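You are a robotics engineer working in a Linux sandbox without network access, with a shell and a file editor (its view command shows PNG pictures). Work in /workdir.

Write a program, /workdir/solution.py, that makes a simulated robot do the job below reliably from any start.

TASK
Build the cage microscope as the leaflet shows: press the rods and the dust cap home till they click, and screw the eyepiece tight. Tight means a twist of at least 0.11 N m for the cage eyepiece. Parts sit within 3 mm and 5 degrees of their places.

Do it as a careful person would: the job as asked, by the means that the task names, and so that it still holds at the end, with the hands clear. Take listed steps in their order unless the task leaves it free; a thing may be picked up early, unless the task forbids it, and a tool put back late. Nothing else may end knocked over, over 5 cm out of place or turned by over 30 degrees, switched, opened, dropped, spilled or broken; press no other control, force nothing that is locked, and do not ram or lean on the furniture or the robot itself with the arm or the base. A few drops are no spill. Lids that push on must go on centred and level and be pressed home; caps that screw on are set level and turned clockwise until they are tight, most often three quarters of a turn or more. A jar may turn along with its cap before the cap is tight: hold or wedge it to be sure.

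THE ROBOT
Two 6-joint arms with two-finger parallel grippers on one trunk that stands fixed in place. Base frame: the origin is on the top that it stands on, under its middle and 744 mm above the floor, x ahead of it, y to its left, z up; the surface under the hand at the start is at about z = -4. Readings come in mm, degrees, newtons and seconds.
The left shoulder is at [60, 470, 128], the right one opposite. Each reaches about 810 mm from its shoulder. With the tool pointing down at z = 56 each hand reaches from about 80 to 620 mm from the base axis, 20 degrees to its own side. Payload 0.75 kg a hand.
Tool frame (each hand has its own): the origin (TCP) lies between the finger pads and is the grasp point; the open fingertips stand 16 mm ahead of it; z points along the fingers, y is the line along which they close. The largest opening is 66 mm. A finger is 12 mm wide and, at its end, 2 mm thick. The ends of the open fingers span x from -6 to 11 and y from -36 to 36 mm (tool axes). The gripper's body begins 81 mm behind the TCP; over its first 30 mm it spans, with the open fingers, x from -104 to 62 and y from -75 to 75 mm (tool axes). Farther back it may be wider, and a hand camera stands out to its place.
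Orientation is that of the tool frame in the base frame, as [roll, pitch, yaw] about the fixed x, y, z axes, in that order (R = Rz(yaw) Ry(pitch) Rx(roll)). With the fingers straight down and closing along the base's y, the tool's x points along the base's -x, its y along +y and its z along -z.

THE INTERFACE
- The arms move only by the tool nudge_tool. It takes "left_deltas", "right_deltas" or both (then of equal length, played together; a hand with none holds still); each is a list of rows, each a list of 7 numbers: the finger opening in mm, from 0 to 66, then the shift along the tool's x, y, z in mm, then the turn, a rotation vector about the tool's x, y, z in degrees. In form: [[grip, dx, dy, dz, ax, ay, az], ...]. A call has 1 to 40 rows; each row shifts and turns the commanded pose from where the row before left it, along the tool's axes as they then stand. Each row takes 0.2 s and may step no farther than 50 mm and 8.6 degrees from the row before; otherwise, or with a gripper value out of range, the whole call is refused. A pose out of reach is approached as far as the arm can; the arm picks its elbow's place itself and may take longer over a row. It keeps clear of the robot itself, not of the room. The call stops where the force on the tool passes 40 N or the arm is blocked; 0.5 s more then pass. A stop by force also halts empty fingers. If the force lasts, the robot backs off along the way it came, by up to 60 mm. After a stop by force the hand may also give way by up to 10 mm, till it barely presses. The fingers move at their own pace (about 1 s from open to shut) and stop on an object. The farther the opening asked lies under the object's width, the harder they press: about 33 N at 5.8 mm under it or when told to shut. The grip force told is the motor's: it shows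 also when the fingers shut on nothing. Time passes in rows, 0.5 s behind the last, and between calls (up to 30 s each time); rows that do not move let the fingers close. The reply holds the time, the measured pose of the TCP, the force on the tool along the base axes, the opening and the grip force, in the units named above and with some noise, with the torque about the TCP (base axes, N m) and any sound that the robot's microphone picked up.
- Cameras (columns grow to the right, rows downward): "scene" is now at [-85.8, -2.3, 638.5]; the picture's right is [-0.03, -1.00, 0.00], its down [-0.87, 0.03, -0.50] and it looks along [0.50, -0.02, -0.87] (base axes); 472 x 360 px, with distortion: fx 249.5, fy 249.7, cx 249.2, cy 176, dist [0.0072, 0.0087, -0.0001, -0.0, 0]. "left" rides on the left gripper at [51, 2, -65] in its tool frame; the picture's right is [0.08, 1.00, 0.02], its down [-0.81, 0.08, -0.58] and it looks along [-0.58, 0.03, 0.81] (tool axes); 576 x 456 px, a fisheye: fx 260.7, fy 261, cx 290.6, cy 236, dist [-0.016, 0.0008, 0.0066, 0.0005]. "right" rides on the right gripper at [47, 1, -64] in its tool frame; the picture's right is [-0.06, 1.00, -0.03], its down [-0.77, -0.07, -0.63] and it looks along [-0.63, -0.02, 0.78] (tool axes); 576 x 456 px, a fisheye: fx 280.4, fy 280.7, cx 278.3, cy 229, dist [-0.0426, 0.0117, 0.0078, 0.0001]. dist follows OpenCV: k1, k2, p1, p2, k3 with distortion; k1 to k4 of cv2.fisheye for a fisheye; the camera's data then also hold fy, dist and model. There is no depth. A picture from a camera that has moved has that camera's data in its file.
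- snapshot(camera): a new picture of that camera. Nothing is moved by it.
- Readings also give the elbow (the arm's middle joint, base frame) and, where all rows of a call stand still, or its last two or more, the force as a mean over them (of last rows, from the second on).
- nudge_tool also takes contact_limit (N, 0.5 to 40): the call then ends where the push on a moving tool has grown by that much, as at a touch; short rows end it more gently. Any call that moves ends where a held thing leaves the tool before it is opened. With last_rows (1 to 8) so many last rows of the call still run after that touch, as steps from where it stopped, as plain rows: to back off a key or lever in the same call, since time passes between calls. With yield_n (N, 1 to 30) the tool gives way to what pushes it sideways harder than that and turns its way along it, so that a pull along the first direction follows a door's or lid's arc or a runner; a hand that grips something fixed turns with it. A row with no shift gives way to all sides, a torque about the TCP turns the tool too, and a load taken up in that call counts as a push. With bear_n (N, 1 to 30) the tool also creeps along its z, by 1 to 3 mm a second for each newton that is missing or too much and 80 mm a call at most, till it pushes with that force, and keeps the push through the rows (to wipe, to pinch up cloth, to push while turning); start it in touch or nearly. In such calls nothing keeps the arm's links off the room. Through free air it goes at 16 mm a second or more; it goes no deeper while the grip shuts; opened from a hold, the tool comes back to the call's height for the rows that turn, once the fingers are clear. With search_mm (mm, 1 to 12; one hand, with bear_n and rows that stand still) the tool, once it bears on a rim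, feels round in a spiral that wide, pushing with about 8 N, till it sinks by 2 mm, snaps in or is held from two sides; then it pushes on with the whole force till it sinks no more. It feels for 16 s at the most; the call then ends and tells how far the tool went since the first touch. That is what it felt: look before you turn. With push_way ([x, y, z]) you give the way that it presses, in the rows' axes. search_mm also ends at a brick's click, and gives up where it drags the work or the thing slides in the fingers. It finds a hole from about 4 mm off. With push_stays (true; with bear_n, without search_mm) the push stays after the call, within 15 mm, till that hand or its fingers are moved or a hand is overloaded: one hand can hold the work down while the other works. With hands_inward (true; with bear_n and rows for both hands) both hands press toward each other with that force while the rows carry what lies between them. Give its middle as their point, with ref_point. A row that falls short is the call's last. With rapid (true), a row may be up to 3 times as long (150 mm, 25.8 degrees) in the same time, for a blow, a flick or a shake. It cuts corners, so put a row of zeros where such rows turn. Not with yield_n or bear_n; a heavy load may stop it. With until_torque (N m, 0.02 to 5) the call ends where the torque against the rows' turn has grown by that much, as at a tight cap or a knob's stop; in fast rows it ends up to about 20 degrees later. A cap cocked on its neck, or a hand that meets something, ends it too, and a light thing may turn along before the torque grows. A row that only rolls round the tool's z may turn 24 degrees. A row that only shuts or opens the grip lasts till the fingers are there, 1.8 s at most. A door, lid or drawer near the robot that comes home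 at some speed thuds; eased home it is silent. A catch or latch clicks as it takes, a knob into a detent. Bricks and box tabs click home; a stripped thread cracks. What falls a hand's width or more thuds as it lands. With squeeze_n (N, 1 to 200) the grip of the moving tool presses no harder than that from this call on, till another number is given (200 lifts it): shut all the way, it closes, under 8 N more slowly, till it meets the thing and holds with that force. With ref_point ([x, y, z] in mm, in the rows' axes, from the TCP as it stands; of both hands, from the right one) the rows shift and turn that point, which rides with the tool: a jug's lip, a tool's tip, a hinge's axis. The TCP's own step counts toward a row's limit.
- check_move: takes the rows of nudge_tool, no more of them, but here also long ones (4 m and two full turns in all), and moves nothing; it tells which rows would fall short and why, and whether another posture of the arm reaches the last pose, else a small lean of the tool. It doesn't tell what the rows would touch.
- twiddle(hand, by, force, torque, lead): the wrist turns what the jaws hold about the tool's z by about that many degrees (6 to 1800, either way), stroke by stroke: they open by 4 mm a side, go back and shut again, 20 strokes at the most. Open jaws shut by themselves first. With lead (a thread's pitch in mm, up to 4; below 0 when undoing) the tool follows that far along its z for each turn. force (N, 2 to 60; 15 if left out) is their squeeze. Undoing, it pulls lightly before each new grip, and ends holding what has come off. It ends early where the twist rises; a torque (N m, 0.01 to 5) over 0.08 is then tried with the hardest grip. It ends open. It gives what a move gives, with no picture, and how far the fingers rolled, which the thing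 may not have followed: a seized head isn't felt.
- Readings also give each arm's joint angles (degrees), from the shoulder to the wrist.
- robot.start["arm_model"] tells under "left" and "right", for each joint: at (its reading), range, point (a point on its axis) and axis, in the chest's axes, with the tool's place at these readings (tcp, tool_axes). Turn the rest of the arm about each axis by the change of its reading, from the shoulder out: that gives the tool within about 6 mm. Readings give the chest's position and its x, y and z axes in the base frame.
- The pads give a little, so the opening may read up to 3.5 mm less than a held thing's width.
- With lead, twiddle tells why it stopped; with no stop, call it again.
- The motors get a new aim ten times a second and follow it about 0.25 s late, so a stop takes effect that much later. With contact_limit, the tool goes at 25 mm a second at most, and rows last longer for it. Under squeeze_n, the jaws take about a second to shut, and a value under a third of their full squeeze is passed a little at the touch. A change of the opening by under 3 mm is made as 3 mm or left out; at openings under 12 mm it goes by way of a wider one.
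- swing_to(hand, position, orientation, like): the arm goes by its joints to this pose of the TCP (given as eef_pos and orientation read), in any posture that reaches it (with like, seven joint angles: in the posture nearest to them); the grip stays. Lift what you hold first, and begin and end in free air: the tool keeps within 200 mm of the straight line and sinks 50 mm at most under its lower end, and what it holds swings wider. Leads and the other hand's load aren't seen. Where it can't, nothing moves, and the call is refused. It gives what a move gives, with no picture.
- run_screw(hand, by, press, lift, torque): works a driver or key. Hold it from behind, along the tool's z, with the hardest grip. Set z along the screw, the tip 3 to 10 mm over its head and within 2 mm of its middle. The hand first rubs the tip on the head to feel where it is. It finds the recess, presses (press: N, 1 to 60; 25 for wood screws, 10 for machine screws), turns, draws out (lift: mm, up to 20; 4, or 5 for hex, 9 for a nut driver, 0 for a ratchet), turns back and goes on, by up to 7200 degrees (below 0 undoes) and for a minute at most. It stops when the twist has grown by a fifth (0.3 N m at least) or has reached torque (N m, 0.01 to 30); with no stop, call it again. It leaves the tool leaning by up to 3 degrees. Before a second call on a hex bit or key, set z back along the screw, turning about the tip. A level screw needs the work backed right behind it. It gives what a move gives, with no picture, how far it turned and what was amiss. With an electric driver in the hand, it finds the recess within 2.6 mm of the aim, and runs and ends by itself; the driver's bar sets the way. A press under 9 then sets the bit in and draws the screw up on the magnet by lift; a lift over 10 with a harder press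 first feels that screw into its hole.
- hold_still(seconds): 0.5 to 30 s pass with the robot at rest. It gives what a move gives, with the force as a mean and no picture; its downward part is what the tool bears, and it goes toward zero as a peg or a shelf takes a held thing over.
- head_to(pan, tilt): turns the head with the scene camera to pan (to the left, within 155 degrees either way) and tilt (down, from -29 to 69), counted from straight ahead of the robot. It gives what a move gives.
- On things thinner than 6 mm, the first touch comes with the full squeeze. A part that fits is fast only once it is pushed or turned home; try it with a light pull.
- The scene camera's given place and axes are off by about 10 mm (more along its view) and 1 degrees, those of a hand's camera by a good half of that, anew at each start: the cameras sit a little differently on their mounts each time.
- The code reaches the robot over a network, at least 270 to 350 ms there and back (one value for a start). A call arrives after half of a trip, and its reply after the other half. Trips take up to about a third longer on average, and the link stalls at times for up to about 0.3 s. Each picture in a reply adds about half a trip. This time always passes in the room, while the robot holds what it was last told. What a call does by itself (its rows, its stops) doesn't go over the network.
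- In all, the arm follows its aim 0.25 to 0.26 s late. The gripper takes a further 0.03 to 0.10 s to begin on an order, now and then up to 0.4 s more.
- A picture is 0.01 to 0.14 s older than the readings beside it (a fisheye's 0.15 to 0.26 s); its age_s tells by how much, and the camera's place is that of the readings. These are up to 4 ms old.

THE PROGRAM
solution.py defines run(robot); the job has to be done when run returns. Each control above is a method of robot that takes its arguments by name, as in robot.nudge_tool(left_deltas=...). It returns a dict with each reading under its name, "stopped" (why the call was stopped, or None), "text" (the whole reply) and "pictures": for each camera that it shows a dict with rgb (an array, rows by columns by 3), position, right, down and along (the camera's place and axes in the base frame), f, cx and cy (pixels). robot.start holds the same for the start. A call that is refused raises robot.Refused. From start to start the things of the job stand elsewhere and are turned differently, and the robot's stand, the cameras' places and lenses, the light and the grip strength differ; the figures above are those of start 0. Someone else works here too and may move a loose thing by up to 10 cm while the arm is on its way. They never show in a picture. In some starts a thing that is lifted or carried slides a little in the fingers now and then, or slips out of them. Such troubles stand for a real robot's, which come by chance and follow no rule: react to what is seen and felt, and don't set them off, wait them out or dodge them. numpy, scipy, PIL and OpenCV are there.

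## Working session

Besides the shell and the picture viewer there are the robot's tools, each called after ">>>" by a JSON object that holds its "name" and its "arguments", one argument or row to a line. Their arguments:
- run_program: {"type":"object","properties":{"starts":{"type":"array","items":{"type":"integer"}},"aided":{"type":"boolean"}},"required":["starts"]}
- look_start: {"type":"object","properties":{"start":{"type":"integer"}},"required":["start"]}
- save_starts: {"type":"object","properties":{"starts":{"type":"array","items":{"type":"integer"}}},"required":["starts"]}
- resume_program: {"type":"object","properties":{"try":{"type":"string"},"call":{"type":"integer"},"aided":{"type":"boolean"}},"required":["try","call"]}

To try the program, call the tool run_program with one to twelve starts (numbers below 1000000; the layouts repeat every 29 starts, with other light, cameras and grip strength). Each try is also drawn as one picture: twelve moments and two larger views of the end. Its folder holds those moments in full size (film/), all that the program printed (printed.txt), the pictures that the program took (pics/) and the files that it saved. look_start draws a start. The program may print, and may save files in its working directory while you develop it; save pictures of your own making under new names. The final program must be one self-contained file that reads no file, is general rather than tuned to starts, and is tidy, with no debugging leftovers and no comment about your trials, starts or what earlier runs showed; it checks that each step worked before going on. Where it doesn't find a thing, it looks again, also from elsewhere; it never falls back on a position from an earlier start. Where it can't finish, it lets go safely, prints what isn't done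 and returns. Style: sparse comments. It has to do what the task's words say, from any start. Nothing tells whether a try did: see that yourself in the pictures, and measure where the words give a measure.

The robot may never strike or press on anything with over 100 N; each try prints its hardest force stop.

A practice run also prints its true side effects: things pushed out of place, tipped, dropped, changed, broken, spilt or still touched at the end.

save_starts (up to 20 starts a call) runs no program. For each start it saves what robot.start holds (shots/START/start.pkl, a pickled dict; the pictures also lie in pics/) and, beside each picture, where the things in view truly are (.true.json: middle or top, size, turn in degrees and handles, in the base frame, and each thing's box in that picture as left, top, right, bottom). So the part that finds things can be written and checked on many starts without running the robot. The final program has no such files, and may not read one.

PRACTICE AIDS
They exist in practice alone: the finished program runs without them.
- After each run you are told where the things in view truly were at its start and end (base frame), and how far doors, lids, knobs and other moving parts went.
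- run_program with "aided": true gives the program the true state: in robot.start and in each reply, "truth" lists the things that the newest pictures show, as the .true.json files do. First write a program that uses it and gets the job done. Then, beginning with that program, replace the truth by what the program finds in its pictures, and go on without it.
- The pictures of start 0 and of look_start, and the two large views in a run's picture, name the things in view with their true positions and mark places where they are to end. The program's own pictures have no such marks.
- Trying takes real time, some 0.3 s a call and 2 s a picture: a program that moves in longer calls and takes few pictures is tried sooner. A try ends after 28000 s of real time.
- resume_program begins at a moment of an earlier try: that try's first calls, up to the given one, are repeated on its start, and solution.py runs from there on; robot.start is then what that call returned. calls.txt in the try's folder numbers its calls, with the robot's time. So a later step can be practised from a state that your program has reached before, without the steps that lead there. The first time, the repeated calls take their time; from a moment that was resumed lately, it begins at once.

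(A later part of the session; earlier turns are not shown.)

```bash
cd /workdir; cat src/f_plan.py
```

```text
# ---------------------------------------------------------------- planning

# How high over a part's bottom the fingers end, how far short of its axis, and the tool's leans by preference.
GRIPS = {
    'lamp': (16, 0, (0, 15, 30, 45)),
    'rod': (112, 0, (0, 12, 24, 36)),
    'plate': (3, 0, (0, 15, 30, 42)),
    'target cell': (8, 0, (48, 54, 42)),
    'short tube': (7, 1.5, (54, 58, 50)),
    'objective': (8, 0, (48, 54, 42)),
    'long tube': (21, 1.5, (54, 0, 58, 50)),
    'head plate': (3, 0, (0, 15, 30, 42)),
    'eyepiece': (14, 3.5, (0,)),
    'dust cap': (4, 0, (0, 15, 30, 45)),
}
Plan = namedtuple('Plan', 'cost arm grasp start goal')
NO_PLAN = Plan(np.inf, None, None, None, None)


def upright_grasps(name, leans=None):
    """Poses of the tool in the frame of a part that stays upright."""
    height, short, usual = GRIPS[name]
    tools = [tool_at([-short, 0, 0], 0, lean) for lean in leans or usual]
    return [shift(z=height * Part.scale - apply(T, gripper(OPEN))[:, 2].min()) @ T for T in tools]


def turning_grasps(shape, lean):
    """Poses of the tool at about this angle to a part's axis, from which the part can be tipped."""
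    height = Part.scale * max(shape.height / 2 - 2, shape.height - 25)
    return [tool_at([0, 0, height], 0, side * (lean + more)) for more in (0, -6, 6) for side in (-1, 1)]


def jaws(part, spare):
    return min(OPEN, round(part.shape.width * Part.scale + spare))


def holds(arm, part):
    return abs(arm.opening + 1.2 - part.shape.width * Part.scale) < 3


class Bench:
    """The arms, what is known of the things on the table, and moves that keep clear of them."""

    def __init__(self, robot):
        self.robot, self.arms = robot, [Arm(robot, 'left'), Arm(robot, 'right')]
        self.arms[0].other, self.arms[1].other = self.arms[::-1]
        self.parts, self.built, self.room = [], [], np.full(ROOM.shape[:3], 99.)
        self.base = self.stand = None

    def gaps(self, points, ignored=()):
        """The least distances of the points from the known parts, from the table and from anything else."""
        low, high = points.min(0), points.max(0)
        near = [part for part in self.parts if part not in ignored and part.holder not in self.arms and
                norm(part.middle() - np.clip(part.middle(), low, high)) < part.shape.radius + part.shape.height / 2 + 30]
        unknown = ndimage.map_coordinates(self.room, (points - ROOM[0, 0, 0]).T / 8, order=1, mode='nearest')
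        return np.array([part.distance(points).min() for part in near] + [low[2]]), unknown.min()

    def risk(self, arm, T, opening, ignored=()):
        if not arm.reaches(T, 2) or not arm.reaches(shift(z=30) @ T):
            return np.inf
        known, unknown = self.gaps(apply(T, gripper(opening)), ignored)
        q = arm.solve(T)
        strain = np.exp(-np.minimum(q - LOW, HIGH - q) / [5, 5, 15, 5, 10, 5]).sum() + (abs(q[3]) / 150) ** 2
        return np.inf if known.min() < .3 else 4 * np.exp(-known / 5).sum() + 8 * np.exp(-unknown / 10) + 2 * strain

    def best_turn(self, arm, part, T, grasp, spare, rise=0):
        """Of the part's equivalent poses at T, the one that suits this grasp best."""
        step = 180 if abs(T[2, 2]) < .5 else part.shape.period or 15
        poses = [T @ rot(z=turn) for turn in range(0, 360, step)]
        return min(((self.risk(arm, U @ grasp, jaws(part, spare), [part]), U) for U in poses
                    if arm.reaches(shift(z=rise) @ U @ grasp)), key=lambda option: option[0], default=(np.inf, T))

    def plans(self, part, start, goal, grasps, rise=0):
        for arm in self.arms:
            for rank, grasp in enumerate(grasps):
                taking, first = self.best_turn(arm, part, start, grasp, 16)
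                if taking < np.inf:
                    setting, last = self.best_turn(arm, part, goal, grasp, 3, rise)
                    yield Plan(taking + setting + .3 * rank, arm, grasp, first, last)

    def plan(self, *arguments):
        return min(self.plans(*arguments), key=lambda plan: plan.cost, default=NO_PLAN)

    def open_places(self, part):
        """Places on the table with room around them, the roomiest and most central first."""
        places = grid(np.arange(120, 520, 10.), np.arange(-400, 400, 10.), [8.]).reshape(-1, 3)
        room = ndimage.map_coordinates(self.room, (places - ROOM[0, 0, 0]).T / 8, order=1)
        room = np.min([room] + [other.distance(places) for other in self.parts if other is not part], 0)
        worth = np.where(room > part.shape.radius + 12, np.minimum(room, 70) - .15 * abs(places[:, 1]), -np.inf)
        while worth.max() > -np.inf:
            place = places[worth.argmax()]
            worth[norm(places - place, axis=1) < 45] = -np.inf
            yield shift(*place[:2])

    def load(self, arm):
        """Points on the gripper and on what it holds."""
        held = [apply(part.local, Part.scale * part.shape.edges(np.ones(3), 6)[:, :3])
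                for part in self.parts if part.holder is arm]
        return np.vstack([gripper(round(max(arm.opening, arm.grip))), *held])

    def travel(self, arm, T):
        """Rises, crosses and sinks to a pose, by the lowest way that keeps well clear of everything."""
        load, ways = self.load(arm), []

        def raised(U, floor):
            U = shift(z=max(0, floor - apply(U, load)[:, 2].min())) @ U
            wrist = apply(U, [0, 0, -HAND]) - arm.mount()[:3, 3]
            beyond = 1 - np.sqrt(max((UPPER + FORE - 2) ** 2 - wrist[2] ** 2, 0)) / norm(wrist[:2])
            return shift(*-max(beyond, 0) * wrist[:2]) @ U

        for floor, detour in [(0, 0), (70, 0), (120, 0), (175, 0), (220, 0), (200, 1), (250, 1)]:
            first, last = raised(arm.pose(), floor), raised(T, floor)
            middle = [raised(tool_at([300, 220 * arm.sign, 0], -45 * arm.sign, 10), floor)] * detour
            stops = [np.clip(arm.solve(U), LOW, HIGH) for U in (first, *middle, last)]
            across = [q for a, b in zip(stops, stops[1:])
                      for q in np.linspace(a, b, int((abs(b - a) / [3, 3, 4, 8, 8, 8]).max()) + 2)[1:]]
            legs = [arm.line(first, 20), across, arm.line(T, 20, last)]
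            gaps = [self.gaps(apply(arm.pose(q), load)) for leg in legs for q in leg]
            risk = sum(np.exp(-known.min() / 7) + .3 * np.exp(-unknown / 10) for known, unknown in gaps)
            ways.append((risk + .0002 * floor + .05 * detour, legs))
        for leg in min(ways, key=lambda way: way[0])[1]:
            if abs(leg[-1] - arm.q).max() > .3:
                arm.follow(leg)
        arm.swing(arm.q)

    def park(self, arm):
        T = tool_at([330, 470 * arm.sign, 260], 0, 0)
        if norm((T - arm.pose())[:3, 3]) > 40:
            self.travel(arm, T)

    def go(self, arm, T):
        self.park(arm.other)
        self.travel(arm, T)

    def views(self, point, lean, distance, count):
        """Pictures of a point, each from another side."""
        options = [(arm, turn, tool_at(point, turn, lean) @ shift(z=-distance))
                   for arm in self.arms for turn in range(0, 360, 15)]
        options = [(self.risk(arm, T, OPEN), arm, turn, T) for arm, turn, T in options]
        for _ in range(count):
            risk, arm, turn, T = min(options, key=lambda o: o[0] + .01 * abs(o[1].solve(o[3]) - o[1].q).max())
            if risk == np.inf:
                return
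            options = [o for o in options if abs(wrap(o[2] - turn)) > 40]
            self.go(arm, T)
            yield arm.snapshot()
```

```bash
cd /workdir; cat src/g_job.py
```

```text
# ---------------------------------------------------------------- the job

# Where the right hand surveys the table from: pads' x, y, z, turn and lean. The left one mirrors it.
VIEWS = [(330, -470, 260, 0, 0), (430, -300, 250, 20, 10), (420, -100, 240, 60, 25), (290, -130, 260, 0, 0),
         (330, -150, 230, -80, 22), (170, -210, 250, 160, 0), (200, -200, 230, -10, 35), (250, -380, 230, 90, 35),
         (420, -330, 240, 140, 35)]

# The leaflet's order: each part, its seat over the base's bottom, and the height at which it begins to engage.
Step = namedtuple('Step', 'name seat entry')
STEPS = [Step('lamp', (0, 0, 10), 24), *[Step('rod', (x, y, 10), 24) for x, y in 20 * CORNERS],
         Step('plate', (0, 0, 40), 138), Step('target cell', (0, 0, 46), 52), Step('short tube', (0, 0, 52), 64),
         Step('plate', (0, 0, 72), 138), Step('objective', (0, 0, 78), 84), Step('long tube', (0, 0, 84), 96),
         Step('head plate', (0, 0, 116), 138), Step('eyepiece', (0, 0, 127), 133), Step('dust cap', (0, 0, 157), 167)]
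NESTED = 'target cell', 'short tube', 'objective', 'long tube', 'eyepiece', 'dust cap'
CLICKING = 'rod', 'dust cap'


class Scout(Bench):
    """Finds the things and keeps track of them."""

    def survey(self, aside=0):
        pictures = []
        for arm in self.arms:
            for x, y, z, turn, lean in VIEWS:
                self.go(arm, tool_at([x + aside, -y * arm.sign, z - aside / 2], (aside - turn) * arm.sign, lean))
                pictures.append(arm.snapshot())
        return pictures

    def take_stock(self):
        for arm in self.arms:
            arm.swing(arm.solve(tool_at([330, 470 * arm.sign, 260], 0, 0)))
        names, pictures = ['base', 'rod stand'] + [step.name for step in STEPS if step.name != 'rod'], self.survey()
        self.parts = calibrate(self.arms, pictures, [name for name in names if name != 'eyepiece'])
        self.room = free_room(pictures, self.parts)
        for name in names:
            if len(self.named(name)) < names.count(name):
                self.parts.append(self.seek(name, pictures, BENCH))
        self.room = free_room(pictures, self.parts)
        self.base, self.stand = self.named('base')[0], self.named('rod stand')[0]
        for y in (-67.5, -22.5, 22.5, 67.5):
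            rod = Part('rod', shift(0, y * Part.scale, 5 * Part.scale), self.stand)
            fit_rod(best_views(pictures, rod.middle(), 8), rod, self.parts)
            self.parts.append(rod)

    def named(self, name):
        return [part for part in self.parts if part.name == name]

    def seek(self, name, pictures, places, known=None):
        """Takes a closer look at the likeliest places; where that fails, looks over the whole table anew."""
        known = known or self.parts
        for aside in (25, -25, None):
            guesses = [tumbled(best_views(pictures, place, 3), name, place, known)
                       for place in strays(pictures, SHAPES[name], known, places, 4 + len(pictures) // 2)]
            for _, guess in sorted((g for g in guesses if g[0] > .22), key=lambda g: -g[0])[:4]:
                closer = list(self.views(guess.middle(), 15, 90, 2))
                score, part = tumbled(closer, name, guess.middle()[:2], known) if closer else (0, None)
                if score > .47:
                    return part
            if aside:
                pictures, places = self.survey(aside), BENCH
        raise Trouble(f'the {name} is not to be found')

    def locate(self, part):
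        """Checks that a part is where it was last known to be, and looks around for it if not."""
        (x, y, _), old = part.middle(), part.pose()
        pictures = list(self.views([x, y, 20], 15, 170, 2))
        if part.holder is self.stand and fit_rod(pictures, part, self.parts) > .35:
            return
        if track(pictures, part, [2, 2, .5, 0, 0, 2], self.parts) > .55:
            return
        known = [other for other in self.parts if part not in (other, other.holder)]
        T = self.seek(part.name, pictures, grid(*[np.arange(v - 200, v + 200, 2) for v in (x, y)]), known).local
        if part in (self.base, self.stand):
            turn = heading((inv(old) @ T)[:, 0])
            T = T @ rot(z=wrap(turn, part.shape.period) - turn)
        part.holder, part.local = None, T

    def confirm(self, part, picture):
        if part.holder is self.stand:
            score = 1.3 * track([picture], part, [.5, .5, .5, .7, .7, 0], self.parts, shift(*part.at(11)))
        else:
            score = track_widely([picture], part, [[d, d, .4, 0, 0, 2] for d in (1.5, 5)], self.parts)
        if score < .42:
            raise Trouble(f'the {part.name} is not where it was')

    def in_hand(self, part, picture):
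        pads = picture.arm.pose() @ shift(*PAD)
        if part.name != 'rod':
            return track_widely([picture], part, [[.8, .5, .8, 1, 1, 1], [4, .5, 4, 1, 7, 1]], self.parts, pads)
        x, _, z = part.pose()[:3, 2] @ pads[:3, :3]
        pads = pads @ rot(y=heading([z, x]))
        for _ in range(2):
            score = track_widely([picture], part, [[0, .4, slide, .4, 0, 0] for slide in (.6, 4)], self.parts, pads)
            find_foot(picture, part, pads)
        return score


class Job(Scout):
    """The steps of the build."""

    def seat(self, step):
        return self.base.pose() @ shift(*Part.scale * np.array(step.seat))

    def rise(self, step):
        top = max(part.at(part.shape.height)[2] for part in members(self.base, self.parts))
        return (step.entry * Part.scale + 25 if step.name == 'rod' else top + 15) - self.seat(step)[2, 3]

    def take(self, part, plan):
        arm = plan.arm
        part.place(plan.start)
        self.go(arm, shift(z=25) @ part.pose() @ plan.grasp @ shift(z=-35))
        self.confirm(part, arm.snapshot())
        T = part.pose() @ plan.grasp
        arm.grip = jaws(part, 16)
        arm.hover(T, PAD, 1.2)
        self.confirm(part, arm.snapshot())
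        if norm((part.pose() @ plan.grasp - arm.pose())[:3, 3]) > 4.5:
            raise Trouble(f'the fingers are not at the {part.name}')
        arm.set_grip(0)
        part.holder, part.local = arm, inv(arm.pose()) @ part.pose()
        part.local[1, 3] -= apply(part.local @ plan.grasp, PAD)[1]
        if not holds(arm, part):
            raise Trouble(f'the fingers missed the {part.name}')
        arm.move(shift(z=35) @ T, 6)

    def let_go(self, part, holder=None, rise=40):
        arm = part.holder
        arm.swing(arm.q)
        T = part.pose()
        arm.set_grip(jaws(part, 3))
        part.holder = holder
        part.place(T)
        arm.move(shift(z=rise) @ arm.pose(), 5)
        arm.grip = OPEN

    def set_down(self, part, plan):
        arm = plan.arm
        self.travel(arm, shift(z=20) @ plan.goal @ inv(part.local))
        self.in_hand(part, arm.snapshot())
        arm.move(shift(z=-1.5) @ plan.goal @ inv(part.local), 3)
        self.let_go(part)

    def choose(self, step):
        loose = [part for part in self.named(step.name) if part not in self.built]
        return min(loose, key=lambda part: self.plan(part, part.pose(), *self.onward(step)).cost)

    def onward(self, step):
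        return self.seat(step), upright_grasps(step.name), self.rise(step)

    def fetch(self, step, part):
        """Takes a part so that it can be built in; where that is awkward, by way of another place."""
        for _ in range(4):
            plan = self.plan(part, part.pose(), *self.onward(step))
            detour = self.staging(part, self.onward(step)) if plan.cost > 10 and part.name != 'rod' else NO_PLAN
            if detour.cost + 3 >= plan.cost:
                break
            self.take(part, detour)
            self.set_down(part, detour)
        if plan.cost == np.inf:
            raise Trouble(f'the {part.name} cannot be reached')
        self.take(part, plan)
        return plan

    def staging(self, part, onward):
        """A move to an open place that brings the part nearer to a pose from which it can be built in."""
        tilt, places, options = 90 * round(part.tilt() / 90), list(itertools.islice(self.open_places(part), 12)), []
        for after in dict.fromkeys([max(tilt - 90, 0), tilt]):
            grasps = turning_grasps(part.shape, (tilt + after) / 2) if tilt else upright_grasps(part.name, (0, 15, 30, 45))
            for place, turn in itertools.product(places, range(0, 360, 60 if after == 90 else 360)):
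                T = place @ rot(z=turn) @ part.shape.resting(after)
                first = self.plan(part, part.pose(), T, grasps) if len(options) < 4 else NO_PLAN
                if first.cost < np.inf:
                    then = self.plan(part, T, *((place, turning_grasps(part.shape, after - 45)) if after else onward))
                    options += [first._replace(cost=first.cost / 2 + then.cost)] * bool(then.cost < np.inf)
            if options:
                break
        return min(options, key=lambda plan: plan.cost, default=NO_PLAN)

    def insert(self, step, part, plan):
        arm, base, seat = plan.arm, self.base.pose(), inv(self.base.pose()) @ plan.goal
        entry = (step.entry - step.seat[2]) * Part.scale
        if step.name in NESTED:
            seat[:2, 3] = self.built[-1].local[:2, 3]

        def tool(height):
            return shift(z=height) @ self.base.pose() @ seat @ inv(part.local)

        def height():
            return (part.pose() - self.base.pose() @ seat)[2, 3]

        def outlook(height):
            """Where to wait and look. A rod's foot only shows well before a plain corner of the base."""
            T = tool(height)
            if step.name != 'rod':
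                return T
            eye, foot = (T @ arm.eye())[:3, 3], (T @ part.local)[:3, 3]
            corner = apply(self.base.frame(), [*39 * np.sign(step.seat[:2]), step.entry])
            return shift(*corner - foot + (eye - foot) * (foot - corner)[2] / (eye - foot)[2]) @ T

        def look():
            picture, self.base.local = arm.snapshot(), base
            self.in_hand(part, picture)
            if track([picture], self.base, [1.2, 1.2, .7, .2, .2, .7], self.parts, shift(*self.base.at(step.entry))) < .4:
                raise Trouble('the base is not where it was')

        self.travel(arm, outlook(self.rise(step)))
        for attempt in range(10):
            look()
            if height() > entry + 35:
                arm.move(tool(height() - 5), 3)
                arm.move(tool(entry + 18), 5)
                look()
            T = shift(*.5 * attempt ** .5 * rot(z=137 * attempt)[:2, 0]) @ tool(entry + 2.5)
            foot = part.local[:3, 3]
            arm.hover(T, foot, .55)
            arm.sink(foot, apply(T, foot) - [0, 0, 7], .25)
            if entry - 3.5 < height() < entry - 1:
                arm.glide(np.array([0, 0, -2.5]))
            if height() < entry - 3:
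                break
            if step.name == 'eyepiece':
                return
            arm.move(tool(entry + 18), 4)
            if step.name == 'rod':
                arm.move(outlook(entry + 25))
        else:
            raise Trouble(f'the {part.name} does not go in')
        arm.heard = ''
        if step.name == 'eyepiece':
            return
        arm.move(tool(-1.5), 3)
        if step.name in CLICKING:
            while 'snap' not in arm.heard and height() > -5:
                arm.bear(5)
        self.let_go(part, self.base, max(40, self.rise(step) - 10))
        part.local = seat

    def inspect(self, step, part):
        """Checks from the side that the part sits on its seat."""
        seat, pictures = part.local, []
        others = [other for other in self.parts if other is not part]
        self.base.local = shift(*self.base.local[:2, 3]) @ rot(z=heading(self.base.local[:, 0]))
        for picture in self.views(part.middle(), 35, 110, 3):
            pictures.append(picture)
            track(pictures, self.base, [1.5, 1.5, .3, 0, 0, 1], others)
            part.local = seat
            score = track(pictures, part, [.7, .7, 2, 1, 1, 1], self.parts)
            off = inv(seat) @ part.local
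            if score > .35 and norm(off[:3, 3]) < 2.2 and norm(turn_of(off)) < 4:
                return
        raise Trouble(f'the {part.name} does not sit right')

    def recover(self, part):
        """Gets the hands clear and finds out how things now stand."""
        for arm in self.arms:
            if part.holder is arm and not holds(arm, part):
                part.holder, part.local = None, shift(*part.middle()[:2])
            if arm.grip < OPEN:
                if part.holder is not arm:
                    arm.set_grip(max(arm.grip, arm.opening + 5))
                arm.move(shift(z=50) @ arm.pose(), 5)
                arm.grip = 0 if part.holder is arm else OPEN
        for thing in (self.base, self.stand, part):
            if thing.holder not in self.arms and (thing is not self.stand or part.holder is thing):
                self.locate(thing)

    def carry_out(self, step):
        part = self.choose(step)
        for attempt in range(4):
            try:
                if attempt:
                    self.recover(part)
                if part.holder in self.arms:
                    raise RuntimeError('held')
                plan = self.fetch(step, part)
                self.insert(step, part, plan)
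                self.inspect(step, part)
                self.built.append(part)
                return
            except Trouble as trouble:
                say('TROUBLE', trouble)
        raise Trouble(f'the {step.name} could not be put in')
```

```bash
cd /workdir; cat src/d_vision.py src/e_survey.py
```

```text
# ---------------------------------------------------------------- pictures

BENCH = grid(np.arange(-20, 650, 2.), np.arange(-630, 630, 2.))


class Picture:
    """A fisheye picture of a hand camera."""

    def __init__(self, arm, data):
        self.arm, self.q, self.opening = arm, arm.q.copy(), arm.opening
        self.f, self.centre = np.array([data['f'], data['fy']]), np.array([data['cx'], data['cy']])
        self.lens = np.r_[data['dist'][::-1], 1]
        self.image = cv2.GaussianBlur(data['rgb'].astype(np.float32), (0, 0), .7)
        self.prepare()

    def prepare(self):
        """Masks the fingers and the lens's dark corners, and relates the colours to the table's."""
        lit = np.argwhere(self.image.max(2) > 45)[:, ::-1].astype(np.int32)
        clear = cv2.fillConvexPoly(np.zeros(self.image.shape[:2], np.float32), cv2.convexHull(lit), 1)
        for piece in finger_pieces(self.opening):
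            cv2.fillConvexPoly(clear, cv2.convexHull(self.project(piece, inv(self.arm.eye())).astype(np.int32)), 0)
        self.clear = cv2.erode(clear, np.ones((5, 5)), borderValue=0)
        tint = np.log(self.image + 8) @ np.float32([[1 / 3, 1, 0], [1 / 3, -1, -1], [1 / 3, 0, 1]])
        pixels, weight = self.cover(BENCH[::5, ::5], 0)
        if weight.any():
            tint -= [np.quantile(c, .5, weights=weight, method='inverted_cdf') for c in cv2.split(sample(tint, pixels))]
        field, strength = edge_field(self.image)
        self.tint, self.field = tint, field / (strength + 2.5 ** 2) * self.clear[..., None]

    def coloured(self, shape):
        return cv2.inRange(self.tint, *np.transpose(shape.colour)) / np.float32(255)

    def roughness(self):
        return edge_field(cv2.GaussianBlur(self.image, (0, 0), 1))[1][..., 0]

    def cover(self, places, z):
        """The pixels of a level grid of places, and how well each is seen."""
        points = np.dstack([places, np.full(places.shape[:2], z)])
        pixels, way = self.project(points), self.pose()[:3, 3] - points
        detail = np.clip(way[..., 2] / norm(way, axis=2) ** 3 * self.f[0] ** 2, 0, 1)
        return pixels, (sample(self.clear, pixels) * detail).astype(np.float32)

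    def pose(self):
        return self.arm.pose(self.q) @ self.arm.eye()

    def project(self, points, T=None):
        P = apply(inv(self.pose()) if T is None else T, points)
        r = np.hypot(P[..., 0], P[..., 1]) + 1e-9
        angle = np.minimum(np.arctan2(r, P[..., 2]), 1.5)
        return P[..., :2] * (angle * np.polyval(self.lens, angle ** 2) / r)[..., None] * self.f + self.centre

    def outline(self, part, others=()):
        """The part's edge points that should show, their pixels and the normals there."""
        camera, frame = self.pose(), part.frame(self)
        T = inv(camera) @ frame
        eye = inv(T)[:3, 3]
        lines = part.shape.edges(eye, 3 * norm(eye - [0, 0, part.shape.height / 2]) / self.f[0])
        lines = lines[sample(self.clear, self.project(lines[None, :, :3], T))[0] > 0]
        for other in {part, *others}:
            back = inv(other.frame(self))
            lines = lines[~other.shape.hides(apply(back, camera[:3, 3]), apply(back @ frame, lines[:, :3]))]
        pixels = self.project(lines[:, :3], T)
        along = self.project(lines[:, :3] + .05 * lines[:, 3:], T) - pixels
        return lines[:, :3], pixels, along[:, ::-1] * [1, -1] / (norm(along, axis=1, keepdims=True) + 1e-12)

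    def support(self, part, moves, others=()):
        """How many of the part's edge points lie along edges after each of the moves, and of how many."""
        points, _, normals = self.outline(part, others)
        moved = apply(part.frame(self), points) @ moves[:, :3, :3].transpose(0, 2, 1) + moves[:, None, :3, 3]
        x, y = normals.T
        return (sample(self.field, self.project(moved)) * np.c_[x * x - y * y, 2 * x * y]).sum((1, 2)), len(points)

    def match(self, part, reach, others=()):
        """Pairs the part's edge points with the picture's edges up to `reach` pixels from them."""
        points, pixels, normals = self.outline(part, others)
        steps = np.arange(-reach - .75, reach + .76, .25)
        across = pixels[:, None] + normals[:, None] * steps[:, None]
        profile = sum(sample(self.image, across + k * normals[:, None, ::-1] * [1, -1], cv2.INTER_CUBIC)
                      for k in (-1, 0, 1)) / 3
        slope = norm(profile[:, 4:] - profile[:, :-4], axis=2)
        before, here, after, steps = slope[:, :-2], slope[:, 1:-1], slope[:, 2:], steps[3:-3]
        peaks = (here >= before) & (here > after)
        best = np.arange(len(points)), np.argmax(peaks * np.sqrt(here) * np.exp(-(steps / reach) ** 2), 1)
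        bend = np.minimum(before + after - 2 * here, -1e-6)
        offset = (steps + np.clip((before - after) / bend / 8, -.2, .2))[best]
        weights = (peaks * here ** 2 / (here ** 2 + 6 ** 2))[best]
        return Match(self, part, points, pixels + normals * offset[:, None], normals, weights)


class Match(namedtuple('Match', 'picture part points pixels normals weights')):
    def misses(self):
        seen = self.picture.project(apply(self.part.frame(self.picture), self.points))
        return ((seen - self.pixels) * self.normals).sum(1)


def sample(image, pixels, mode=cv2.INTER_LINEAR):
    if not pixels.size:
        return np.zeros(pixels.shape[:2] + image.shape[2:])
    return cv2.remap(image, pixels.astype(np.float32), None, mode)


def improve(assign, x, spread, matches, noise):
    """A robust least-squares step for the unknowns x, which `assign` puts into effect."""
    def misses(x):
        assign(x * spread)
        return np.concatenate([m.misses() for m in matches]) / noise

    miss, step = misses(x), 0 * x
    J = np.array([misses(x + 1e-3 * e) - miss for e in np.eye(len(x))]).T / 1e-3
    trust = np.concatenate([m.weights for m in matches])
    for slack in (3, 2, 1.5, 1, 1, 1):
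        weighted = J.T * trust / (1 + ((miss + J @ step) / slack) ** 2) ** 1.5
        step = -np.linalg.solve(weighted @ J + np.eye(len(x)), weighted @ miss + x)
    assign((x + step) * spread)
    return x + step


def edge_field(image):
    """Edge directions as doubled angles, so that edges of either sign add up and clutter cancels."""
    dy, dx = (np.atleast_3d(cv2.Scharr(image, cv2.CV_32F, *order, scale=1 / 32)) for order in ((0, 1), (1, 0)))
    field = np.dstack([(dx * dx - dy * dy).sum(2), (2 * dx * dy).sum(2)])
    return field, (dx * dx + dy * dy).sum(2, keepdims=True)


def spot(pictures, shape, places=BENCH, count=1):
    """The likeliest poses of a shape that stands on the table, by its top face's edges and colour."""
    cell, scale = places[1, 0, 0] - places[0, 0, 0], Part.scale
    total, seen = 0, .12 + .04 * len(pictures)
    for picture in pictures:
        pixels, weight = picture.cover(places, shape.face * scale)
        field, strength = edge_field(sample(picture.image, pixels))
        alike = sample(picture.coloured(shape), pixels)
        total = total + np.dstack([field / (strength + 3 ** 2), alike]) * weight[..., None]
        seen = seen + weight
    *field, alike = cv2.split(total / seen[..., None])
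    steps = cell * np.arange(-int(shape.radius / cell) - 6, int(shape.radius / cell) + 7)
    turns = np.arange(0, shape.period or 1, np.degrees(1.5 * cell / shape.radius))
    scores = []
    for turn in turns:
        xy = grid(steps, steps) @ rot(z=turn)[:2, :2] / scale
        outside = (abs(xy) - shape.outline).max(2) if shape.period else norm(xy, axis=2) - shape.outline
        beyond = np.max([outside] + [r - norm(xy - [x, y], axis=2) for x, y, r, z in shape.bores if z], 0)
        face = cv2.GaussianBlur(np.clip(.5 - beyond / cell, 0, 1).astype(np.float32), (0, 0), .6)
        rim, strength = edge_field(face)
        edges = sum(cv2.filter2D(f, -1, k / strength.sum()) for f, k in zip(field, cv2.split(rim)))
        inner, outer = beyond < -.5, abs(outside - 6) < 2.5
        colour = cv2.filter2D(alike, -1, inner / inner.sum() - .6 * outer / outer.sum())
        scores.append(np.maximum(edges + .15, 0) * (colour + .1))
    score, found = np.max(scores, 0), []
    for _ in range(count):
        i = np.unravel_index(score.argmax(), score.shape)
        found.append((score[i], shift(*places[i]) @ rot(z=turns[np.argmax([s[i] for s in scores])])))
        score[norm(places - places[i], axis=2) < shape.width] = 0
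    return found


def members(part, others):
    return [part] + [other for other in others if other.holder is part]


def support(pictures, part, others=(), moves=np.eye(4)[None]):
    hits, counts = zip(*(picture.support(member, moves, others)
                         for picture in pictures for member in members(part, others)))
    return sum(hits) / (sum(counts) + 10)


def hunt(pictures, part, moves, others=()):
    """Moves the part by whichever of the moves the pictures bear out best."""
    scores = support(pictures, part, others, moves)
    part.place(moves[scores.argmax()] @ part.pose())
    return scores.max()


def shifts(*axes):
    return np.array([shift(*v) for v in grid(*axes).reshape(-1, len(axes))])


def fit(pictures, part, spread, others=(), reaches=(4, 2.5, 1.5), pivot=None, guess=np.zeros(6)):
    """Fits the part's pose to the edges, within the spread of its shift and turn in the pivot's frame."""
    T, x = part.pose(), guess
    pivot = shift(*part.middle()) if pivot is None else pivot
    part.place(motion(pivot, x * spread) @ T)
    for reach in reaches:
        matches = [picture.match(member, reach, others) for picture in pictures for member in members(part, others)]
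        x = improve(lambda by: part.place(motion(pivot, by) @ T), x, np.array(spread), matches, reach / 3)
    return support(pictures, part, others)[0]


GUESSES = np.random.default_rng(0).normal(0, 1.3, (600, 6))


def track(pictures, part, spread, others=(), pivot=None):
    """Fits from several first guesses, since parallel edges are easily mistaken for one another."""
    T, results = part.pose(), []
    pivot = shift(*part.middle()) if pivot is None else pivot
    scores = support(pictures, part, others, np.array([motion(pivot, x * spread) for x in GUESSES]))
    for guess in (np.zeros(6), *GUESSES[np.argsort(-scores)[:3]]):
        part.place(T)
        results.append((fit(pictures, part, spread, others, (3, 2, 1.5), pivot, guess), part.local))
    score, part.local = max(results, key=lambda result: result[0])
    return score


def track_widely(pictures, part, spreads, others, pivot=None):
    """Takes a fit of wider spread only where the pictures bear it out clearly better."""
    local, results = part.local, []
    for rank, spread in enumerate(spreads):
        part.local = local
        results.append((track(pictures, part, spread, others, pivot) - .04 * rank, part.local))
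    score, part.local = max(results, key=lambda result: result[0])
    return score


def find_foot(picture, rod, pivot):
    """Swings a held rod about the pads till it ends where the picture turns from dark steel to lighter ground."""
    near = heading(apply(inv(rod.pose()), picture.pose()[:3, 3]))
    rim = np.array([apply(rod.frame() @ rot(z=near + a), [3, 0, 2]) for a in range(-45, 46, 15)])
    moves = [motion(pivot, [0, 0, 0, 0, a, 0]) for a in np.arange(-4.5, 4.5, .05)]
    light = sample(picture.tint, picture.project(np.array([apply(M, rim) for M in moves])))[..., 0].mean(1)
    rod.place(moves[6 + np.argmax(light[12:] - light[:-12])] @ rod.pose())


def best_views(pictures, place, count=5):
    return sorted(pictures, key=lambda p: -p.cover(place[:2] + 15 * CORNERS[None], 15)[1].sum())[:count]


def strays(pictures, shape, known, places, count):
    """The likeliest places of things of this size on the table that are none of the known parts."""
    odd, seen, size = 0, .1, max(shape.radius, 8)
    for picture in pictures:
        pixels, weight = picture.cover(places, min(shape.radius, 10))
        bare = np.exp(-((picture.tint / np.float32([.3, .15, .15])) ** 2).sum(2) - picture.roughness() / 50)
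        odd = odd + sample((1 - bare) * (1 + picture.coloured(shape)), pixels) * weight
        seen = seen + weight
    apart = np.min([part.distance(np.insert(places.reshape(-1, 2), 2, 8, 1)) for part in known], 0).reshape(odd.shape)
    odd *= (apart > 4) / seen
    score = cv2.GaussianBlur(odd, (0, 0), .3 * size) - cv2.GaussianBlur(odd, (0, 0), .7 * size)
    for _ in range(count):
        place = places[np.unravel_index(score.argmax(), score.shape)]
        score[norm(places - place, axis=2) < 35] = 0
        yield place


def tumbled(pictures, name, place, others):
    """The pose of rest, on whichever side, in which a part fits the pictures best at about this place."""
    shape, parts = SHAPES[name], []
    moves = shifts(np.linspace(-1, 1, 13) * max(12, shape.height / 3), np.arange(-10, 11, 2))
    for tilt in TILTS.get(name, [0, 90, 180]):
        for turn in np.arange(0, 360 if tilt == 90 else shape.period or 1, 400 / max(shape.height, 2 * shape.radius)):
            T = shift(*place) @ rot(z=turn)
            part = Part(name, T @ shape.resting(tilt))
            parts.append((hunt(pictures, part, T @ moves @ inv(T)), part))
    parts = [part for _, part in sorted(parts, key=lambda option: -option[0])[:8]]
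    return max(((fit(pictures, part, [3, 3, 0, 0, 0, 8], others), part) for part in parts),
               key=lambda option: (option[0] - .25) * sum(len(p.outline(option[1])[0]) for p in pictures))
# ---------------------------------------------------------------- calibration

def finger_picture(pictures):
    """The open fingers before a blank ground, since nothing else is dark in all of the pictures."""
    picture = copy.copy(pictures[0])
    picture.image = np.minimum(np.max([p.image for p in pictures], 0), 150)
    picture.clear = np.ones_like(picture.clear)
    return picture


def find_fingers(arm, pictures):
    def assign(x):
        arm.errors[11:] = x

    picture, tips, x = finger_picture(pictures), Part('fingertips', np.eye(4), arm), np.zeros(6)
    tips.scale = 1
    for reach in (40, 25, 12, 6, 3):
        match = picture.match(tips, reach)
        x = improve(assign, x, Arm.SPREAD[11:], [match], reach / 2)
    for picture in pictures:
        picture.prepare()
    return match


def sightings(pictures, name):
    """Where a part shows in the single pictures, tied to the place that most of them agree on."""
    top = np.array([0, 0, SHAPES[name].face])
    found = [(picture, *spot([picture], SHAPES[name], BENCH[::2, ::2] if name == 'base' else BENCH)[0])
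             for picture in pictures]
    found = [(picture, score, T, picture.project(apply(T, top))) for picture, score, T in found if score > .15]
    if len(found) < 3:
        return []
    part = Part(name, max((f[2] for f in found), key=lambda T: sum(
        score / (1 + (norm(picture.project(apply(T, top)) - pixel) / 40) ** 2) for picture, score, _, pixel in found)))
    return [Match(picture, part, np.array([top, top]), pixel, np.eye(2), np.full(2, 2 * score))
            for picture, score, _, pixel in found]


def adjust(arms, parts, matches, noise, scale_spread):
    """Fits the arms' errors, the parts' places and their common scale to what the pictures show."""
    poses, scale = [part.local for part in parts], Part.scale

    def assign(x):
        for arm, errors in zip(arms, np.split(x[:len(known)], len(arms))):
            arm.errors = errors
        for part, T, (dx, dy, turn) in zip(parts, poses, x[len(known):-1].reshape(-1, 3)):
            part.local = motion(shift(*T[:3, 3]), [dx, dy, 0, 0, 0, turn]) @ T
        Part.scale = scale + x[-1]

    known = np.concatenate([arm.errors / Arm.SPREAD for arm in arms])
    spread = np.r_[np.tile(Arm.SPREAD, len(arms)), [50, 50, 5] * len(parts), scale_spread]
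    improve(assign, np.r_[known, np.zeros(3 * len(parts) + 1)], spread, matches, noise)


def identify(pictures, names):
    """Finds the named upright parts, the clearest first and never two in one place."""
    options, wanted, found = [], list(names), []
    for name in dict.fromkeys(names):
        for score, T in spot(pictures, SHAPES[name], BENCH, 4):
            part = Part(name, T)
            options.append((max(score, 0) ** .5 * fit(best_views(pictures, T[:3, 3]), part, [3, 3, 0, 0, 0, 4]), part))
    for score, part in sorted(options, key=lambda option: -option[0]):
        if part.name in wanted and score > .25 and all(other.distance(part.middle()[None])[0] > 3 for other in found):
            wanted.remove(part.name)
            found.append(part)
    return found


def calibrate(arms, pictures, names):
    """Finds the arms' errors together with the parts that serve as landmarks."""
    tips = [find_fingers(arm, [p for p in pictures if p.arm is arm]) for arm in arms]
    seen = [m for name in ('base', 'lamp', 'dust cap', 'head plate', 'long tube') for m in sightings(pictures, name)]
    for noise in (25, 12, 6, 3, 1.5):
        adjust(arms, list(dict.fromkeys(m.part for m in seen)), seen + tips, noise, 0)
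    for reaches in ((5, 3), (2.5, 1.5)):
        parts = identify(pictures, names)
        for reach in reaches:
            matches = [picture.match(part, reach, parts) for picture in pictures for part in parts]
            adjust(arms, parts, [m for m in matches if len(m.points) > 4] + tips, reach / 3, .05)
    return parts


def fit_rod(pictures, rod, others, most=5):
    foot, tilts = shift(*rod.at(11)), np.arange(-most, most + .1, .5)
    hunt(pictures, rod, np.array([motion(foot, [0, 0, 0, a, b, 0]) for a in tilts for b in tilts]), others)
    return fit(pictures, rod, [.4, .4, .5, 1, 1, 0], others, (2, 1.5), foot)


ROOM = grid(np.arange(-160, 800, 8.), np.arange(-760, 760, 8.), np.arange(0, 400, 8.))


def free_room(pictures, parts):
    """Distances from whatever is neither a known part nor air through which the bare table was seen."""
    votes = 0
    for picture in pictures:
        bare = cv2.inRange(picture.tint, (-.5, -.05, -.05), (.25, .05, .05)) * (picture.roughness() < 12)
        bare = cv2.morphologyEx(bare * picture.clear / 255, cv2.MORPH_OPEN, np.ones((9, 9)))
        votes = votes + np.array([sample(bare, picture.project(sheet)) for sheet in ROOM])
    solid, floor = np.minimum.accumulate(votes < 1.5, 2), ROOM[:, :, 1].reshape(-1, 3)
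    solid[np.min([part.distance(floor) for part in parts], 0).reshape(solid.shape[:2]) < 28] = False
    return 8 * ndimage.distance_transform_edt(~ndimage.minimum_filter(solid, (3, 3, 1))).astype(np.float32) - 4
```

```bash
cd /workdir; cat exp/dev.py exp/e8.py exp/e10.py tools/build.py tools/sub.py tools/lg.py tools/off.py tools/m.py tools/g3.py tools/g5.py tools/g7.py
```

```text
import pickle, time, traceback, os, sys, base64, zlib
np.set_printoptions(suppress=True,precision=2,linewidth=200)
LONG={'base':'cage base','lamp':'lamp puck','plate':'cage plate','target cell':'target cell','short tube':'short spacer tube','objective':'objective cell','long tube':'long spacer tube','head plate':'head plate','eyepiece':'cage eyepiece','dust cap':'dust cap','rod stand':'rod stand','rod':'cage rod'}
class Log:
    def __init__(s, robot):
        global LOG; LOG=s
        s.r=robot; s.start=robot.start; s.Refused=robot.Refused; s.n=0; s.last=robot.start; s.t0=time.time()
        s.f=open('log.pkl','wb'); s.txt=open('dev.txt','w'); s.dump('start',{},robot.start)
    def dump(s,name,kw,rep):
        rep=dict(rep)
        rep['pictures']={c:{**p,'rgb':cv2.imencode('.png',p['rgb'])[1]} for c,p in rep.get('pictures',{}).items()}
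        pickle.dump((s.n,name,kw,rep),s.f); s.f.flush()
    def note(s,tag,**kw): pickle.dump((s.n,'note:'+tag,kw,{}),s.f); s.f.flush()
    def __getattr__(s,name):
        def call(**kw):
            rep=getattr(s.r,name)(**kw); s.n+=1; s.last=rep; s.dump(name,kw,rep)
            odd={k:v for k,v in rep.items() if v and not k.startswith(('left','right','chest','head','time','text','pictures','truth','stops so'))} if 0 else {k:v for k,v in rep.items() if not k.startswith(('left','right','chest','head','time','text','pictures','truth','stops so','taken')) and v is not None}
            if odd: say('   !',name,odd)
            return rep
        return call
def say(*a): print(f'[{LOG.n}]',*[round(float(v),2) if isinstance(v,(float,np.floating)) else v for v in a],file=LOG.txt,flush=True)
def state(job):
    idx=lambda h: None if h is None else h.side if h in job.arms else job.parts.index(h)
    return dict(built=[job.parts.index(p) for p in job.built],scale=Part.scale,parts=[(p.name,p.local.copy(),idx(p.holder)) for p in job.parts],arms=[{k:copy.deepcopy(v) for k,v in vars(a).items() if k not in('robot','other','reply')} for a in job.arms])
def restore(job,st,robot):
    Part.scale=st['scale']; job.robot=robot; job.arms=[Arm.__new__(Arm),Arm.__new__(Arm)]
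    for a,o,d in zip(job.arms,job.arms[::-1],st['arms']): vars(a).update(copy.deepcopy(d),robot=robot,other=o)
    job.parts=[Part(n,T.copy()) for n,T,_ in st['parts']]
    for p,(_,_,h) in zip(job.parts,st['parts']): p.holder=None if h is None else job.arms[h=='right'] if isinstance(h,str) else job.parts[h]
    job.built=[job.parts[i] for i in st.get('built',[])]
    for a in job.arms: a.heard=''
    if job.named('base'): job.base=job.named('base')[0]; job.stand=job.named('rod stand')[0]
    if 'room' in st: job.room=st['room'].astype(np.float32)
def mark(job,tag):
    LOG.note('mark',what=tag,state={**state(job),'room':np.clip(job.room,-4,120).astype(np.int8)}); say('==== mark',tag,'real',round(time.time()-LOG.t0))
def true_of(part):
    c=[t for t in LOG.last.get('truth',[]) if t['name']==LONG[part.name]]
    if not c: return None
    t=min(c,key=lambda t:norm(t['centre']-part.middle())); return t['centre'],t['yaw'],t['tilt']
def wrapm(cls,name):
    def deco(f):
        old=getattr(cls,name) if isinstance(cls,type) else globals()[name]
        new=lambda *a,**k: f(old,*a,**k)
        setattr(cls,name,new) if isinstance(cls,type) else globals().__setitem__(name,new)
    return deco
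JOB=None
@wrapm(Arm,'snapshot')
def _(old,arm):
    LOG.note('snap',what=sys._getframe(2).f_code.co_name,state=state(JOB)); p=old(arm); p.n=LOG.n; return p
@wrapm(None,'track')
def _(old,pictures,part,*a,**k):
    T=part.pose(); r=old(pictures,part,*a,**k)
    if JOB.base and part in JOB.parts:
        LOG.note('fit',pic=pictures[-1].n,part=JOB.parts.index(part),state=state(JOB))
        say('fit',part.name,'held' if part.holder in JOB.arms else '',r,(part.pose()-T)[:3,3],turn_of(part.pose()@inv(T)))
    return r
def held(arm):
    return [(p.name,(inv(JOB.base.pose())@p.pose())[:3,3]/Part.scale,true_of(p)) for p in JOB.parts if p.holder is arm]
@wrapm(Arm,'hover')
def _(old,arm,T,point,*a,**k):
    n=LOG.n; r=old(arm,T,point,*a,**k); say('hover',apply(arm.pose(),point)-apply(T,point),turn_of(arm.pose()@inv(T)),LOG.n-n); return r
for m in ('sink','move','glide','bear'):
    @wrapm(Arm,m)
    def _(old,arm,*a,m=m,**k):
        r=old(arm,*a,**k)
        if sys._getframe(2).f_code.co_name in('insert','engage','press','screw','lower'): say(' ',m,*sum(held(arm),()),arm.force)
        return r
@wrapm(Job,'take')
def _(old,job,part,plan):
    say('take',part.name,plan.arm.side,'cost',plan.cost,'lean',round(np.degrees(np.arctan2(plan.grasp[0,2],-plan.grasp[2,2]))),plan.arm.solve(plan.start@plan.grasp).round(),plan.arm.solve(plan.goal@plan.grasp).round(),'to',plan.goal[:3,3].round())
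    r=old(job,part,plan); say('opening',plan.arm.opening,'width',part.shape.width*Part.scale); return r
def dev_job(robot):
    global JOB
    robot=Log(robot)
    if 'RESUME' in globals():
        n,st=pickle.loads(zlib.decompress(base64.b64decode(RESUME))); JOB=Job.__new__(Job); restore(JOB,st,robot); robot.n=n
    else: JOB=Job(robot)
    return JOB
def run(robot):
    job=dev_job(robot)
    if 'FROM' not in globals(): job.begin()
    try:
        for i,step in list(enumerate(STEPS))[int(globals().get('FROM',0)):12]:
            mark(job,i); job.carry_out(step); part=job.built[-1]; say('done',part.local[:3,3]/Part.scale,true_of(part),true_of(job.base))
        mark(job,12)
        part,plan=job.fetch(STEPS[12])
        mark(job,'held')
    except Exception: say(traceback.format_exc())
def tr(name='cage eyepiece'):
    return [(t['centre'],t['yaw'],t['foot_top_z']) for t in LOG.last.get('truth',[]) if t['name'] in(name,'cage base')]
def run(robot):
    job=dev_job(robot); robot=job.robot
    try:
        step=STEPS[12]; part=job.named('eyepiece')[0]; arm=part.holder
        arm.swing(arm.q); y0=tr()[0][1]
        def roll(a,**k): arm.send([arm.aim+[0,0,0,0,0,a]],**k)
        for stroke in range(6):
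            arm.set_grip(38); roll(-150-arm.q[5]); arm.set_grip(0); say('regrip',*held(arm))
            for i in range(10):
                roll(30,wait=0); say(round(arm.q[5]),round(arm.aim[5]-arm.q[5],2),arm.reply['right_wrist_torque'],arm.force,tr())
                if abs(tr()[0][1]-y0)>10: return
    except Exception: say(traceback.format_exc())
import sys,glob,pickle,zlib,base64
def text(extra=()):
    return ''.join(open(f).read().rstrip('\n')+'\n\n\n' for f in sorted(glob.glob('/workdir/src/*.py'))+['/workdir/exp/%s.py'%e for e in extra]).rstrip('\n')+'\n'
if __name__=='__main__':
    t=text([a for a in sys.argv[1:] if '@' not in a])
    for a in sys.argv[1:]:
        if '@' in a:
            from lg import load
            run,tag=a.split('@'); n,st=[(n,kw['state']) for n,name,kw,r in load(run) if name=='note:mark' and str(kw['what'])==tag][0]
            t+='RESUME=%r\nFROM=%r\n'%(base64.b64encode(zlib.compress(pickle.dumps((n,st)))),tag); print('resume at call',n)
    open('/workdir/solution.py','w').write(t)
def sub(f,a,b):
    f='/workdir/'+f; t=open(f).read(); assert t.count(a)==1,(f,a,t.count(a)); open(f,'w').write(t.replace(a,b))
def cut(f,a,b,new):
    f='/workdir/'+f; t=open(f).read(); i=t.index(a); j=t.index(b,i+1) if b else len(t); open(f,'w').write(t[:i]+new+t[j:])
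import pickle,cv2,numpy as np,glob,os
def find(run):
    if os.path.isdir(str(run)): return run
    return sorted(glob.glob(f'/workdir/runs/{int(run):03d}_*'))[0]
def load(run):
    p=glob.glob(find(run)+'/**/log.pkl',recursive=True)[0]; out=[]
    with open(p,'rb') as f:
        while True:
            try: out.append(pickle.load(f))
            except Exception: break
    return out
def dec(p): 
    return {**p,'rgb':cv2.imdecode(p['rgb'],1)} if p['rgb'].ndim<3 else p
def sheet(ims,cols,path,labels=None):
    h=max(i.shape[0] for i in ims);w=max(i.shape[1] for i in ims);rows=-(-len(ims)//cols)
    M=np.zeros((rows*h,cols*w,3),np.uint8)
    for k,i in enumerate(ims):
        y,x=k//cols*h,k%cols*w; M[y:y+i.shape[0],x:x+i.shape[1]]=i if i.ndim==3 else i[...,None]
        if labels:
            cv2.putText(M,str(labels[k]),(x+3,y+14),0,0.45,(0,0,0),3); cv2.putText(M,str(labels[k]),(x+3,y+14),0,0.45,(255,255,0),1)
    cv2.imwrite(path,M[...,::-1])
def snaps(run):
    out=[];tag='';last=None
    for n,name,kw,r in load(run):
        if name=='note:snap': tag=kw['what']
        elif name=='snapshot': out.append(dict(n=n,tag=tag,h=kw['camera'],pic=dec(list(r['pictures'].values())[0]),r=last,truth=r.get('truth')))
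        elif 'left_eef_pos' in r: last=r
    return out
import sys,time; sys.path[:0]=['/workdir/tools','/workdir/v']
import build; open('/workdir/v/sol.py','w').write(build.text())
import sol; from sol import *
from lg import *
np.set_printoptions(suppress=True,precision=2,linewidth=220)
NAMES={'cage base':'base','lamp puck':'lamp','cage plate':'plate','target cell':'target cell','short spacer tube':'short tube','objective cell':'objective','long spacer tube':'long tube','head plate':'head plate','cage eyepiece':'eyepiece','dust cap':'dust cap','rod stand':'rod stand','cage rod':'rod'}
class Fake:
    def __init__(s,st): s.start={**st,'pictures':{c:dec(p) for c,p in st['pictures'].items()}}
def arms_of(run):
    f=Fake(load(run)[0][3]); return {h:Arm(f,h) for h in ('left','right')}
def pic_of(arms,s):
    a=arms[s['h']]; a.read(s['r']); p=Picture(a,s['pic']); p.tag=s['tag']; p.rgb=s['pic']['rgb']; p.truth=s['truth']; return p
def all_truth(run):
    th={}
    for n,name,kw,r in load(run):
        for t in r.get('truth',[]):
            if t['name'] in NAMES and not any(u['name']==t['name'] and norm(np.subtract(u['centre'],t['centre']))<(20 if t['name'] in('cage rod','cage plate') else 1e4) for u in th.values()): th[len(th)]=t
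    return list(th.values())
def draw(p,parts,k=1,others=(),im=None,col=(255,0,255),box=None,gam=.7):
    x0,y0,w,h=box or (0,0,576,456)
    if im is None:
        src=getattr(p,'rgb',p.image); M=np.array([[k,0,-x0*k+(k-1)/2],[0,k,-y0*k+(k-1)/2]],float)
        im=cv2.warpAffine((255*(src/255.)**gam).astype(np.uint8),M,(int(w*k),int(h*k)),flags=cv2.INTER_CUBIC)
    for part in parts:
        for u in p.outline(part,others)[1]: cv2.circle(im,tuple(int(v) for v in ((u-[x0,y0]+.5)*k-.5)*16),14,col,-1,cv2.LINE_AA,4)
    return im
def around(p,part,size=420,others=(),pad=1.25,gam=.7):
    u=p.outline(part)[1]
    if not len(u): return np.zeros((size,size,3),np.uint8)
    c=(u.min(0)+u.max(0))/2; w=np.ptp(u,axis=0).max()*pad+10
    return draw(p,[part],size/w,others,box=(c[0]-w/2,c[1]-w/2,w,w),gam=gam)
def calibrated(st,run=None):
    run=run or f'/workdir/runs/011_start{st}'; arms=arms_of(run)
    E,Part.scale,pp,F=pickle.load(open(f'/workdir/v/cal{st}.pkl','rb'))
    for a,e in zip(arms.values(),E): a.errors=e
    return list(arms.values()),[pic_of(arms,s) for s in snaps(run) if s['h']!='scene'],[Part(n,T) for n,T in pp]
class J0: pass
def job_of(st):
    job=Job.__new__(Job); Part.scale=st['scale']; job.arms=[Arm.__new__(Arm),Arm.__new__(Arm)]
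    for a,o,d in zip(job.arms,job.arms[::-1],st['arms']): vars(a).update(copy.deepcopy(d),other=o)
    job.parts=[Part(n,T.copy()) for n,T,_ in st['parts']]
    for p,(_,_,h) in zip(job.parts,st['parts']): p.holder=None if h is None else job.arms[h=='right'] if isinstance(h,str) else job.parts[h]
    if job.named('base'): job.base=job.named('base')[0]; job.stand=job.named('rod stand')[0]; job.built=[job.parts[i] for i in st.get('built',[])]
    job.room=st['room'].astype(np.float32) if 'room' in st else np.full(ROOM.shape[:3],99.,np.float32)
    return job
_L={}
def moment(run,n,after=True):
    """job state and picture of snapshot call n (after the fits on it)"""
    L=_L.setdefault(run,None) or load(run); _L[run]=L
    st=[kw['state'] for m,name,kw,r in L if name=='note:snap' and m==n-1][0]
    kw,r=[(kw,r) for m,name,kw,r in L if name=='snapshot' and m==n][0]
    job=job_of(st); arm=job.arms[kw['camera']=='right']; d=dec(r['pictures'][kw['camera']]); p=Picture(arm,d); p.rgb=d['rgb']; p.truth=r.get('truth'); p.n=n
    f=[kw['state'] for m,name,kw,r in L if name=='note:fit' and kw['pic']==n]
    if after and f:
        job=job_of(f[-1]); p.arm=job.arms[kw['camera']=='right']
    return job,p
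# m.py RUN n1,n2,.. [scale] [cols] [box x,y,w,h] : overlays
from off import *
run=sys.argv[1]; ns=[int(v) for v in sys.argv[2].split(',')]; k=float(sys.argv[3]) if len(sys.argv)>3 else 1; cols=int(sys.argv[4]) if len(sys.argv)>4 else 2
box=tuple(int(v) for v in sys.argv[5].split(',')) if len(sys.argv)>5 else None
ims=[]
for n in ns:
    job,p=moment(run,abs(n)); ims.append(draw(p,job.parts if n>0 else [],k,job.parts,box=box))
sheet(ims,cols,'/workdir/v/a.png',ns)
# zoom on the held part's point z: g3.py RUN n,n,.. z half k
from off import *
run=sys.argv[1]; ns=[int(v) for v in sys.argv[2].split(',')]; z=float(sys.argv[3]); h=int(sys.argv[4]); k=float(sys.argv[5])
a,b=[],[]
for n in ns:
    job,p=moment(run,n); part=[x for x in job.parts if x.holder in job.arms][0]
    u=p.project(apply(part.frame(p),[0,0,z])); box=(u[0]-h,u[1]-h,2*h,2*h)
    a.append(draw(p,job.parts,k,job.parts,box=box,gam=1)); b.append(draw(p,[],k,box=box,gam=1))
sheet(a+b,len(ns),'/workdir/v/a.png',ns+ns)
# g5.py RUN name n,n,... size : zooms around a part, with and without overlay
from off import *
run=sys.argv[1]; ns=[int(v) for v in sys.argv[3].split(',')]; size=int(sys.argv[4]); ims=[]
for n in ns:
    job,p=moment(run,n); ims.append(around(p,job.named(sys.argv[2])[0],size,job.parts,gam=.5))
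sheet(ims,1280//size,'/workdir/v/a.png',ns)
# cache survey pictures + calibration of runs
from off import *
def survey_of(run):
    f='/workdir/v/S_'+os.path.basename(run)+'.pkl'; arms=arms_of(run); S=[s for s in snaps(run) if s['h']!='scene'][:18]
    pics=[pic_of(arms,s) for s in S]; A=list(arms.values())
    if not os.path.exists(f):
        Part.scale=1.; parts=calibrate(A,pics,['base','rod stand']+[s.name for s in STEPS if s.name not in('rod','eyepiece')])
        th={}
        for s in S:
            for t in s['truth'] or []: th[t['name'],tuple(np.round(np.array(t['centre'])/20))]=t
        pickle.dump(([a.errors for a in A],Part.scale,[(p.name,p.local) for p in parts],list(th.values())),open(f,'wb'))
    E,Part.scale,pp,th=pickle.load(open(f,'rb'))
    for a,e in zip(A,E): a.errors=e
    for p in pics: p.prepare()
    return A,pics,[Part(n,T) for n,T in pp],th
RUNS=[f'/workdir/runs/011_start{s}' for s in (12,16,21,27,28)]+[f'/workdir/runs/020_start{s}' for s in (0,2,3,4,5)]
if __name__=='__main__':
  ims=[]
  for run in RUNS:
    A,pics,parts,th=survey_of(run); e=[t for t in th if t['name']=='cage eyepiece'][0]; c=np.array(e['centre'])
    print(run[-8:],c,len(parts),sorted([(round(s,2),round(norm(p.middle()-c))) for s,p in lying(pics,'eyepiece',BENCH,4)])[::-1][:16:2].__repr__().replace('np.float64',''))
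    for p in best_views(pics,c,3):
        u=p.project(c+[3,0,4]); ims.append(draw(p,[],1.4,box=(u[0]-50,u[1]-50,100,100),gam=1))
  sheet(ims,9,'/workdir/v/a.png')
```

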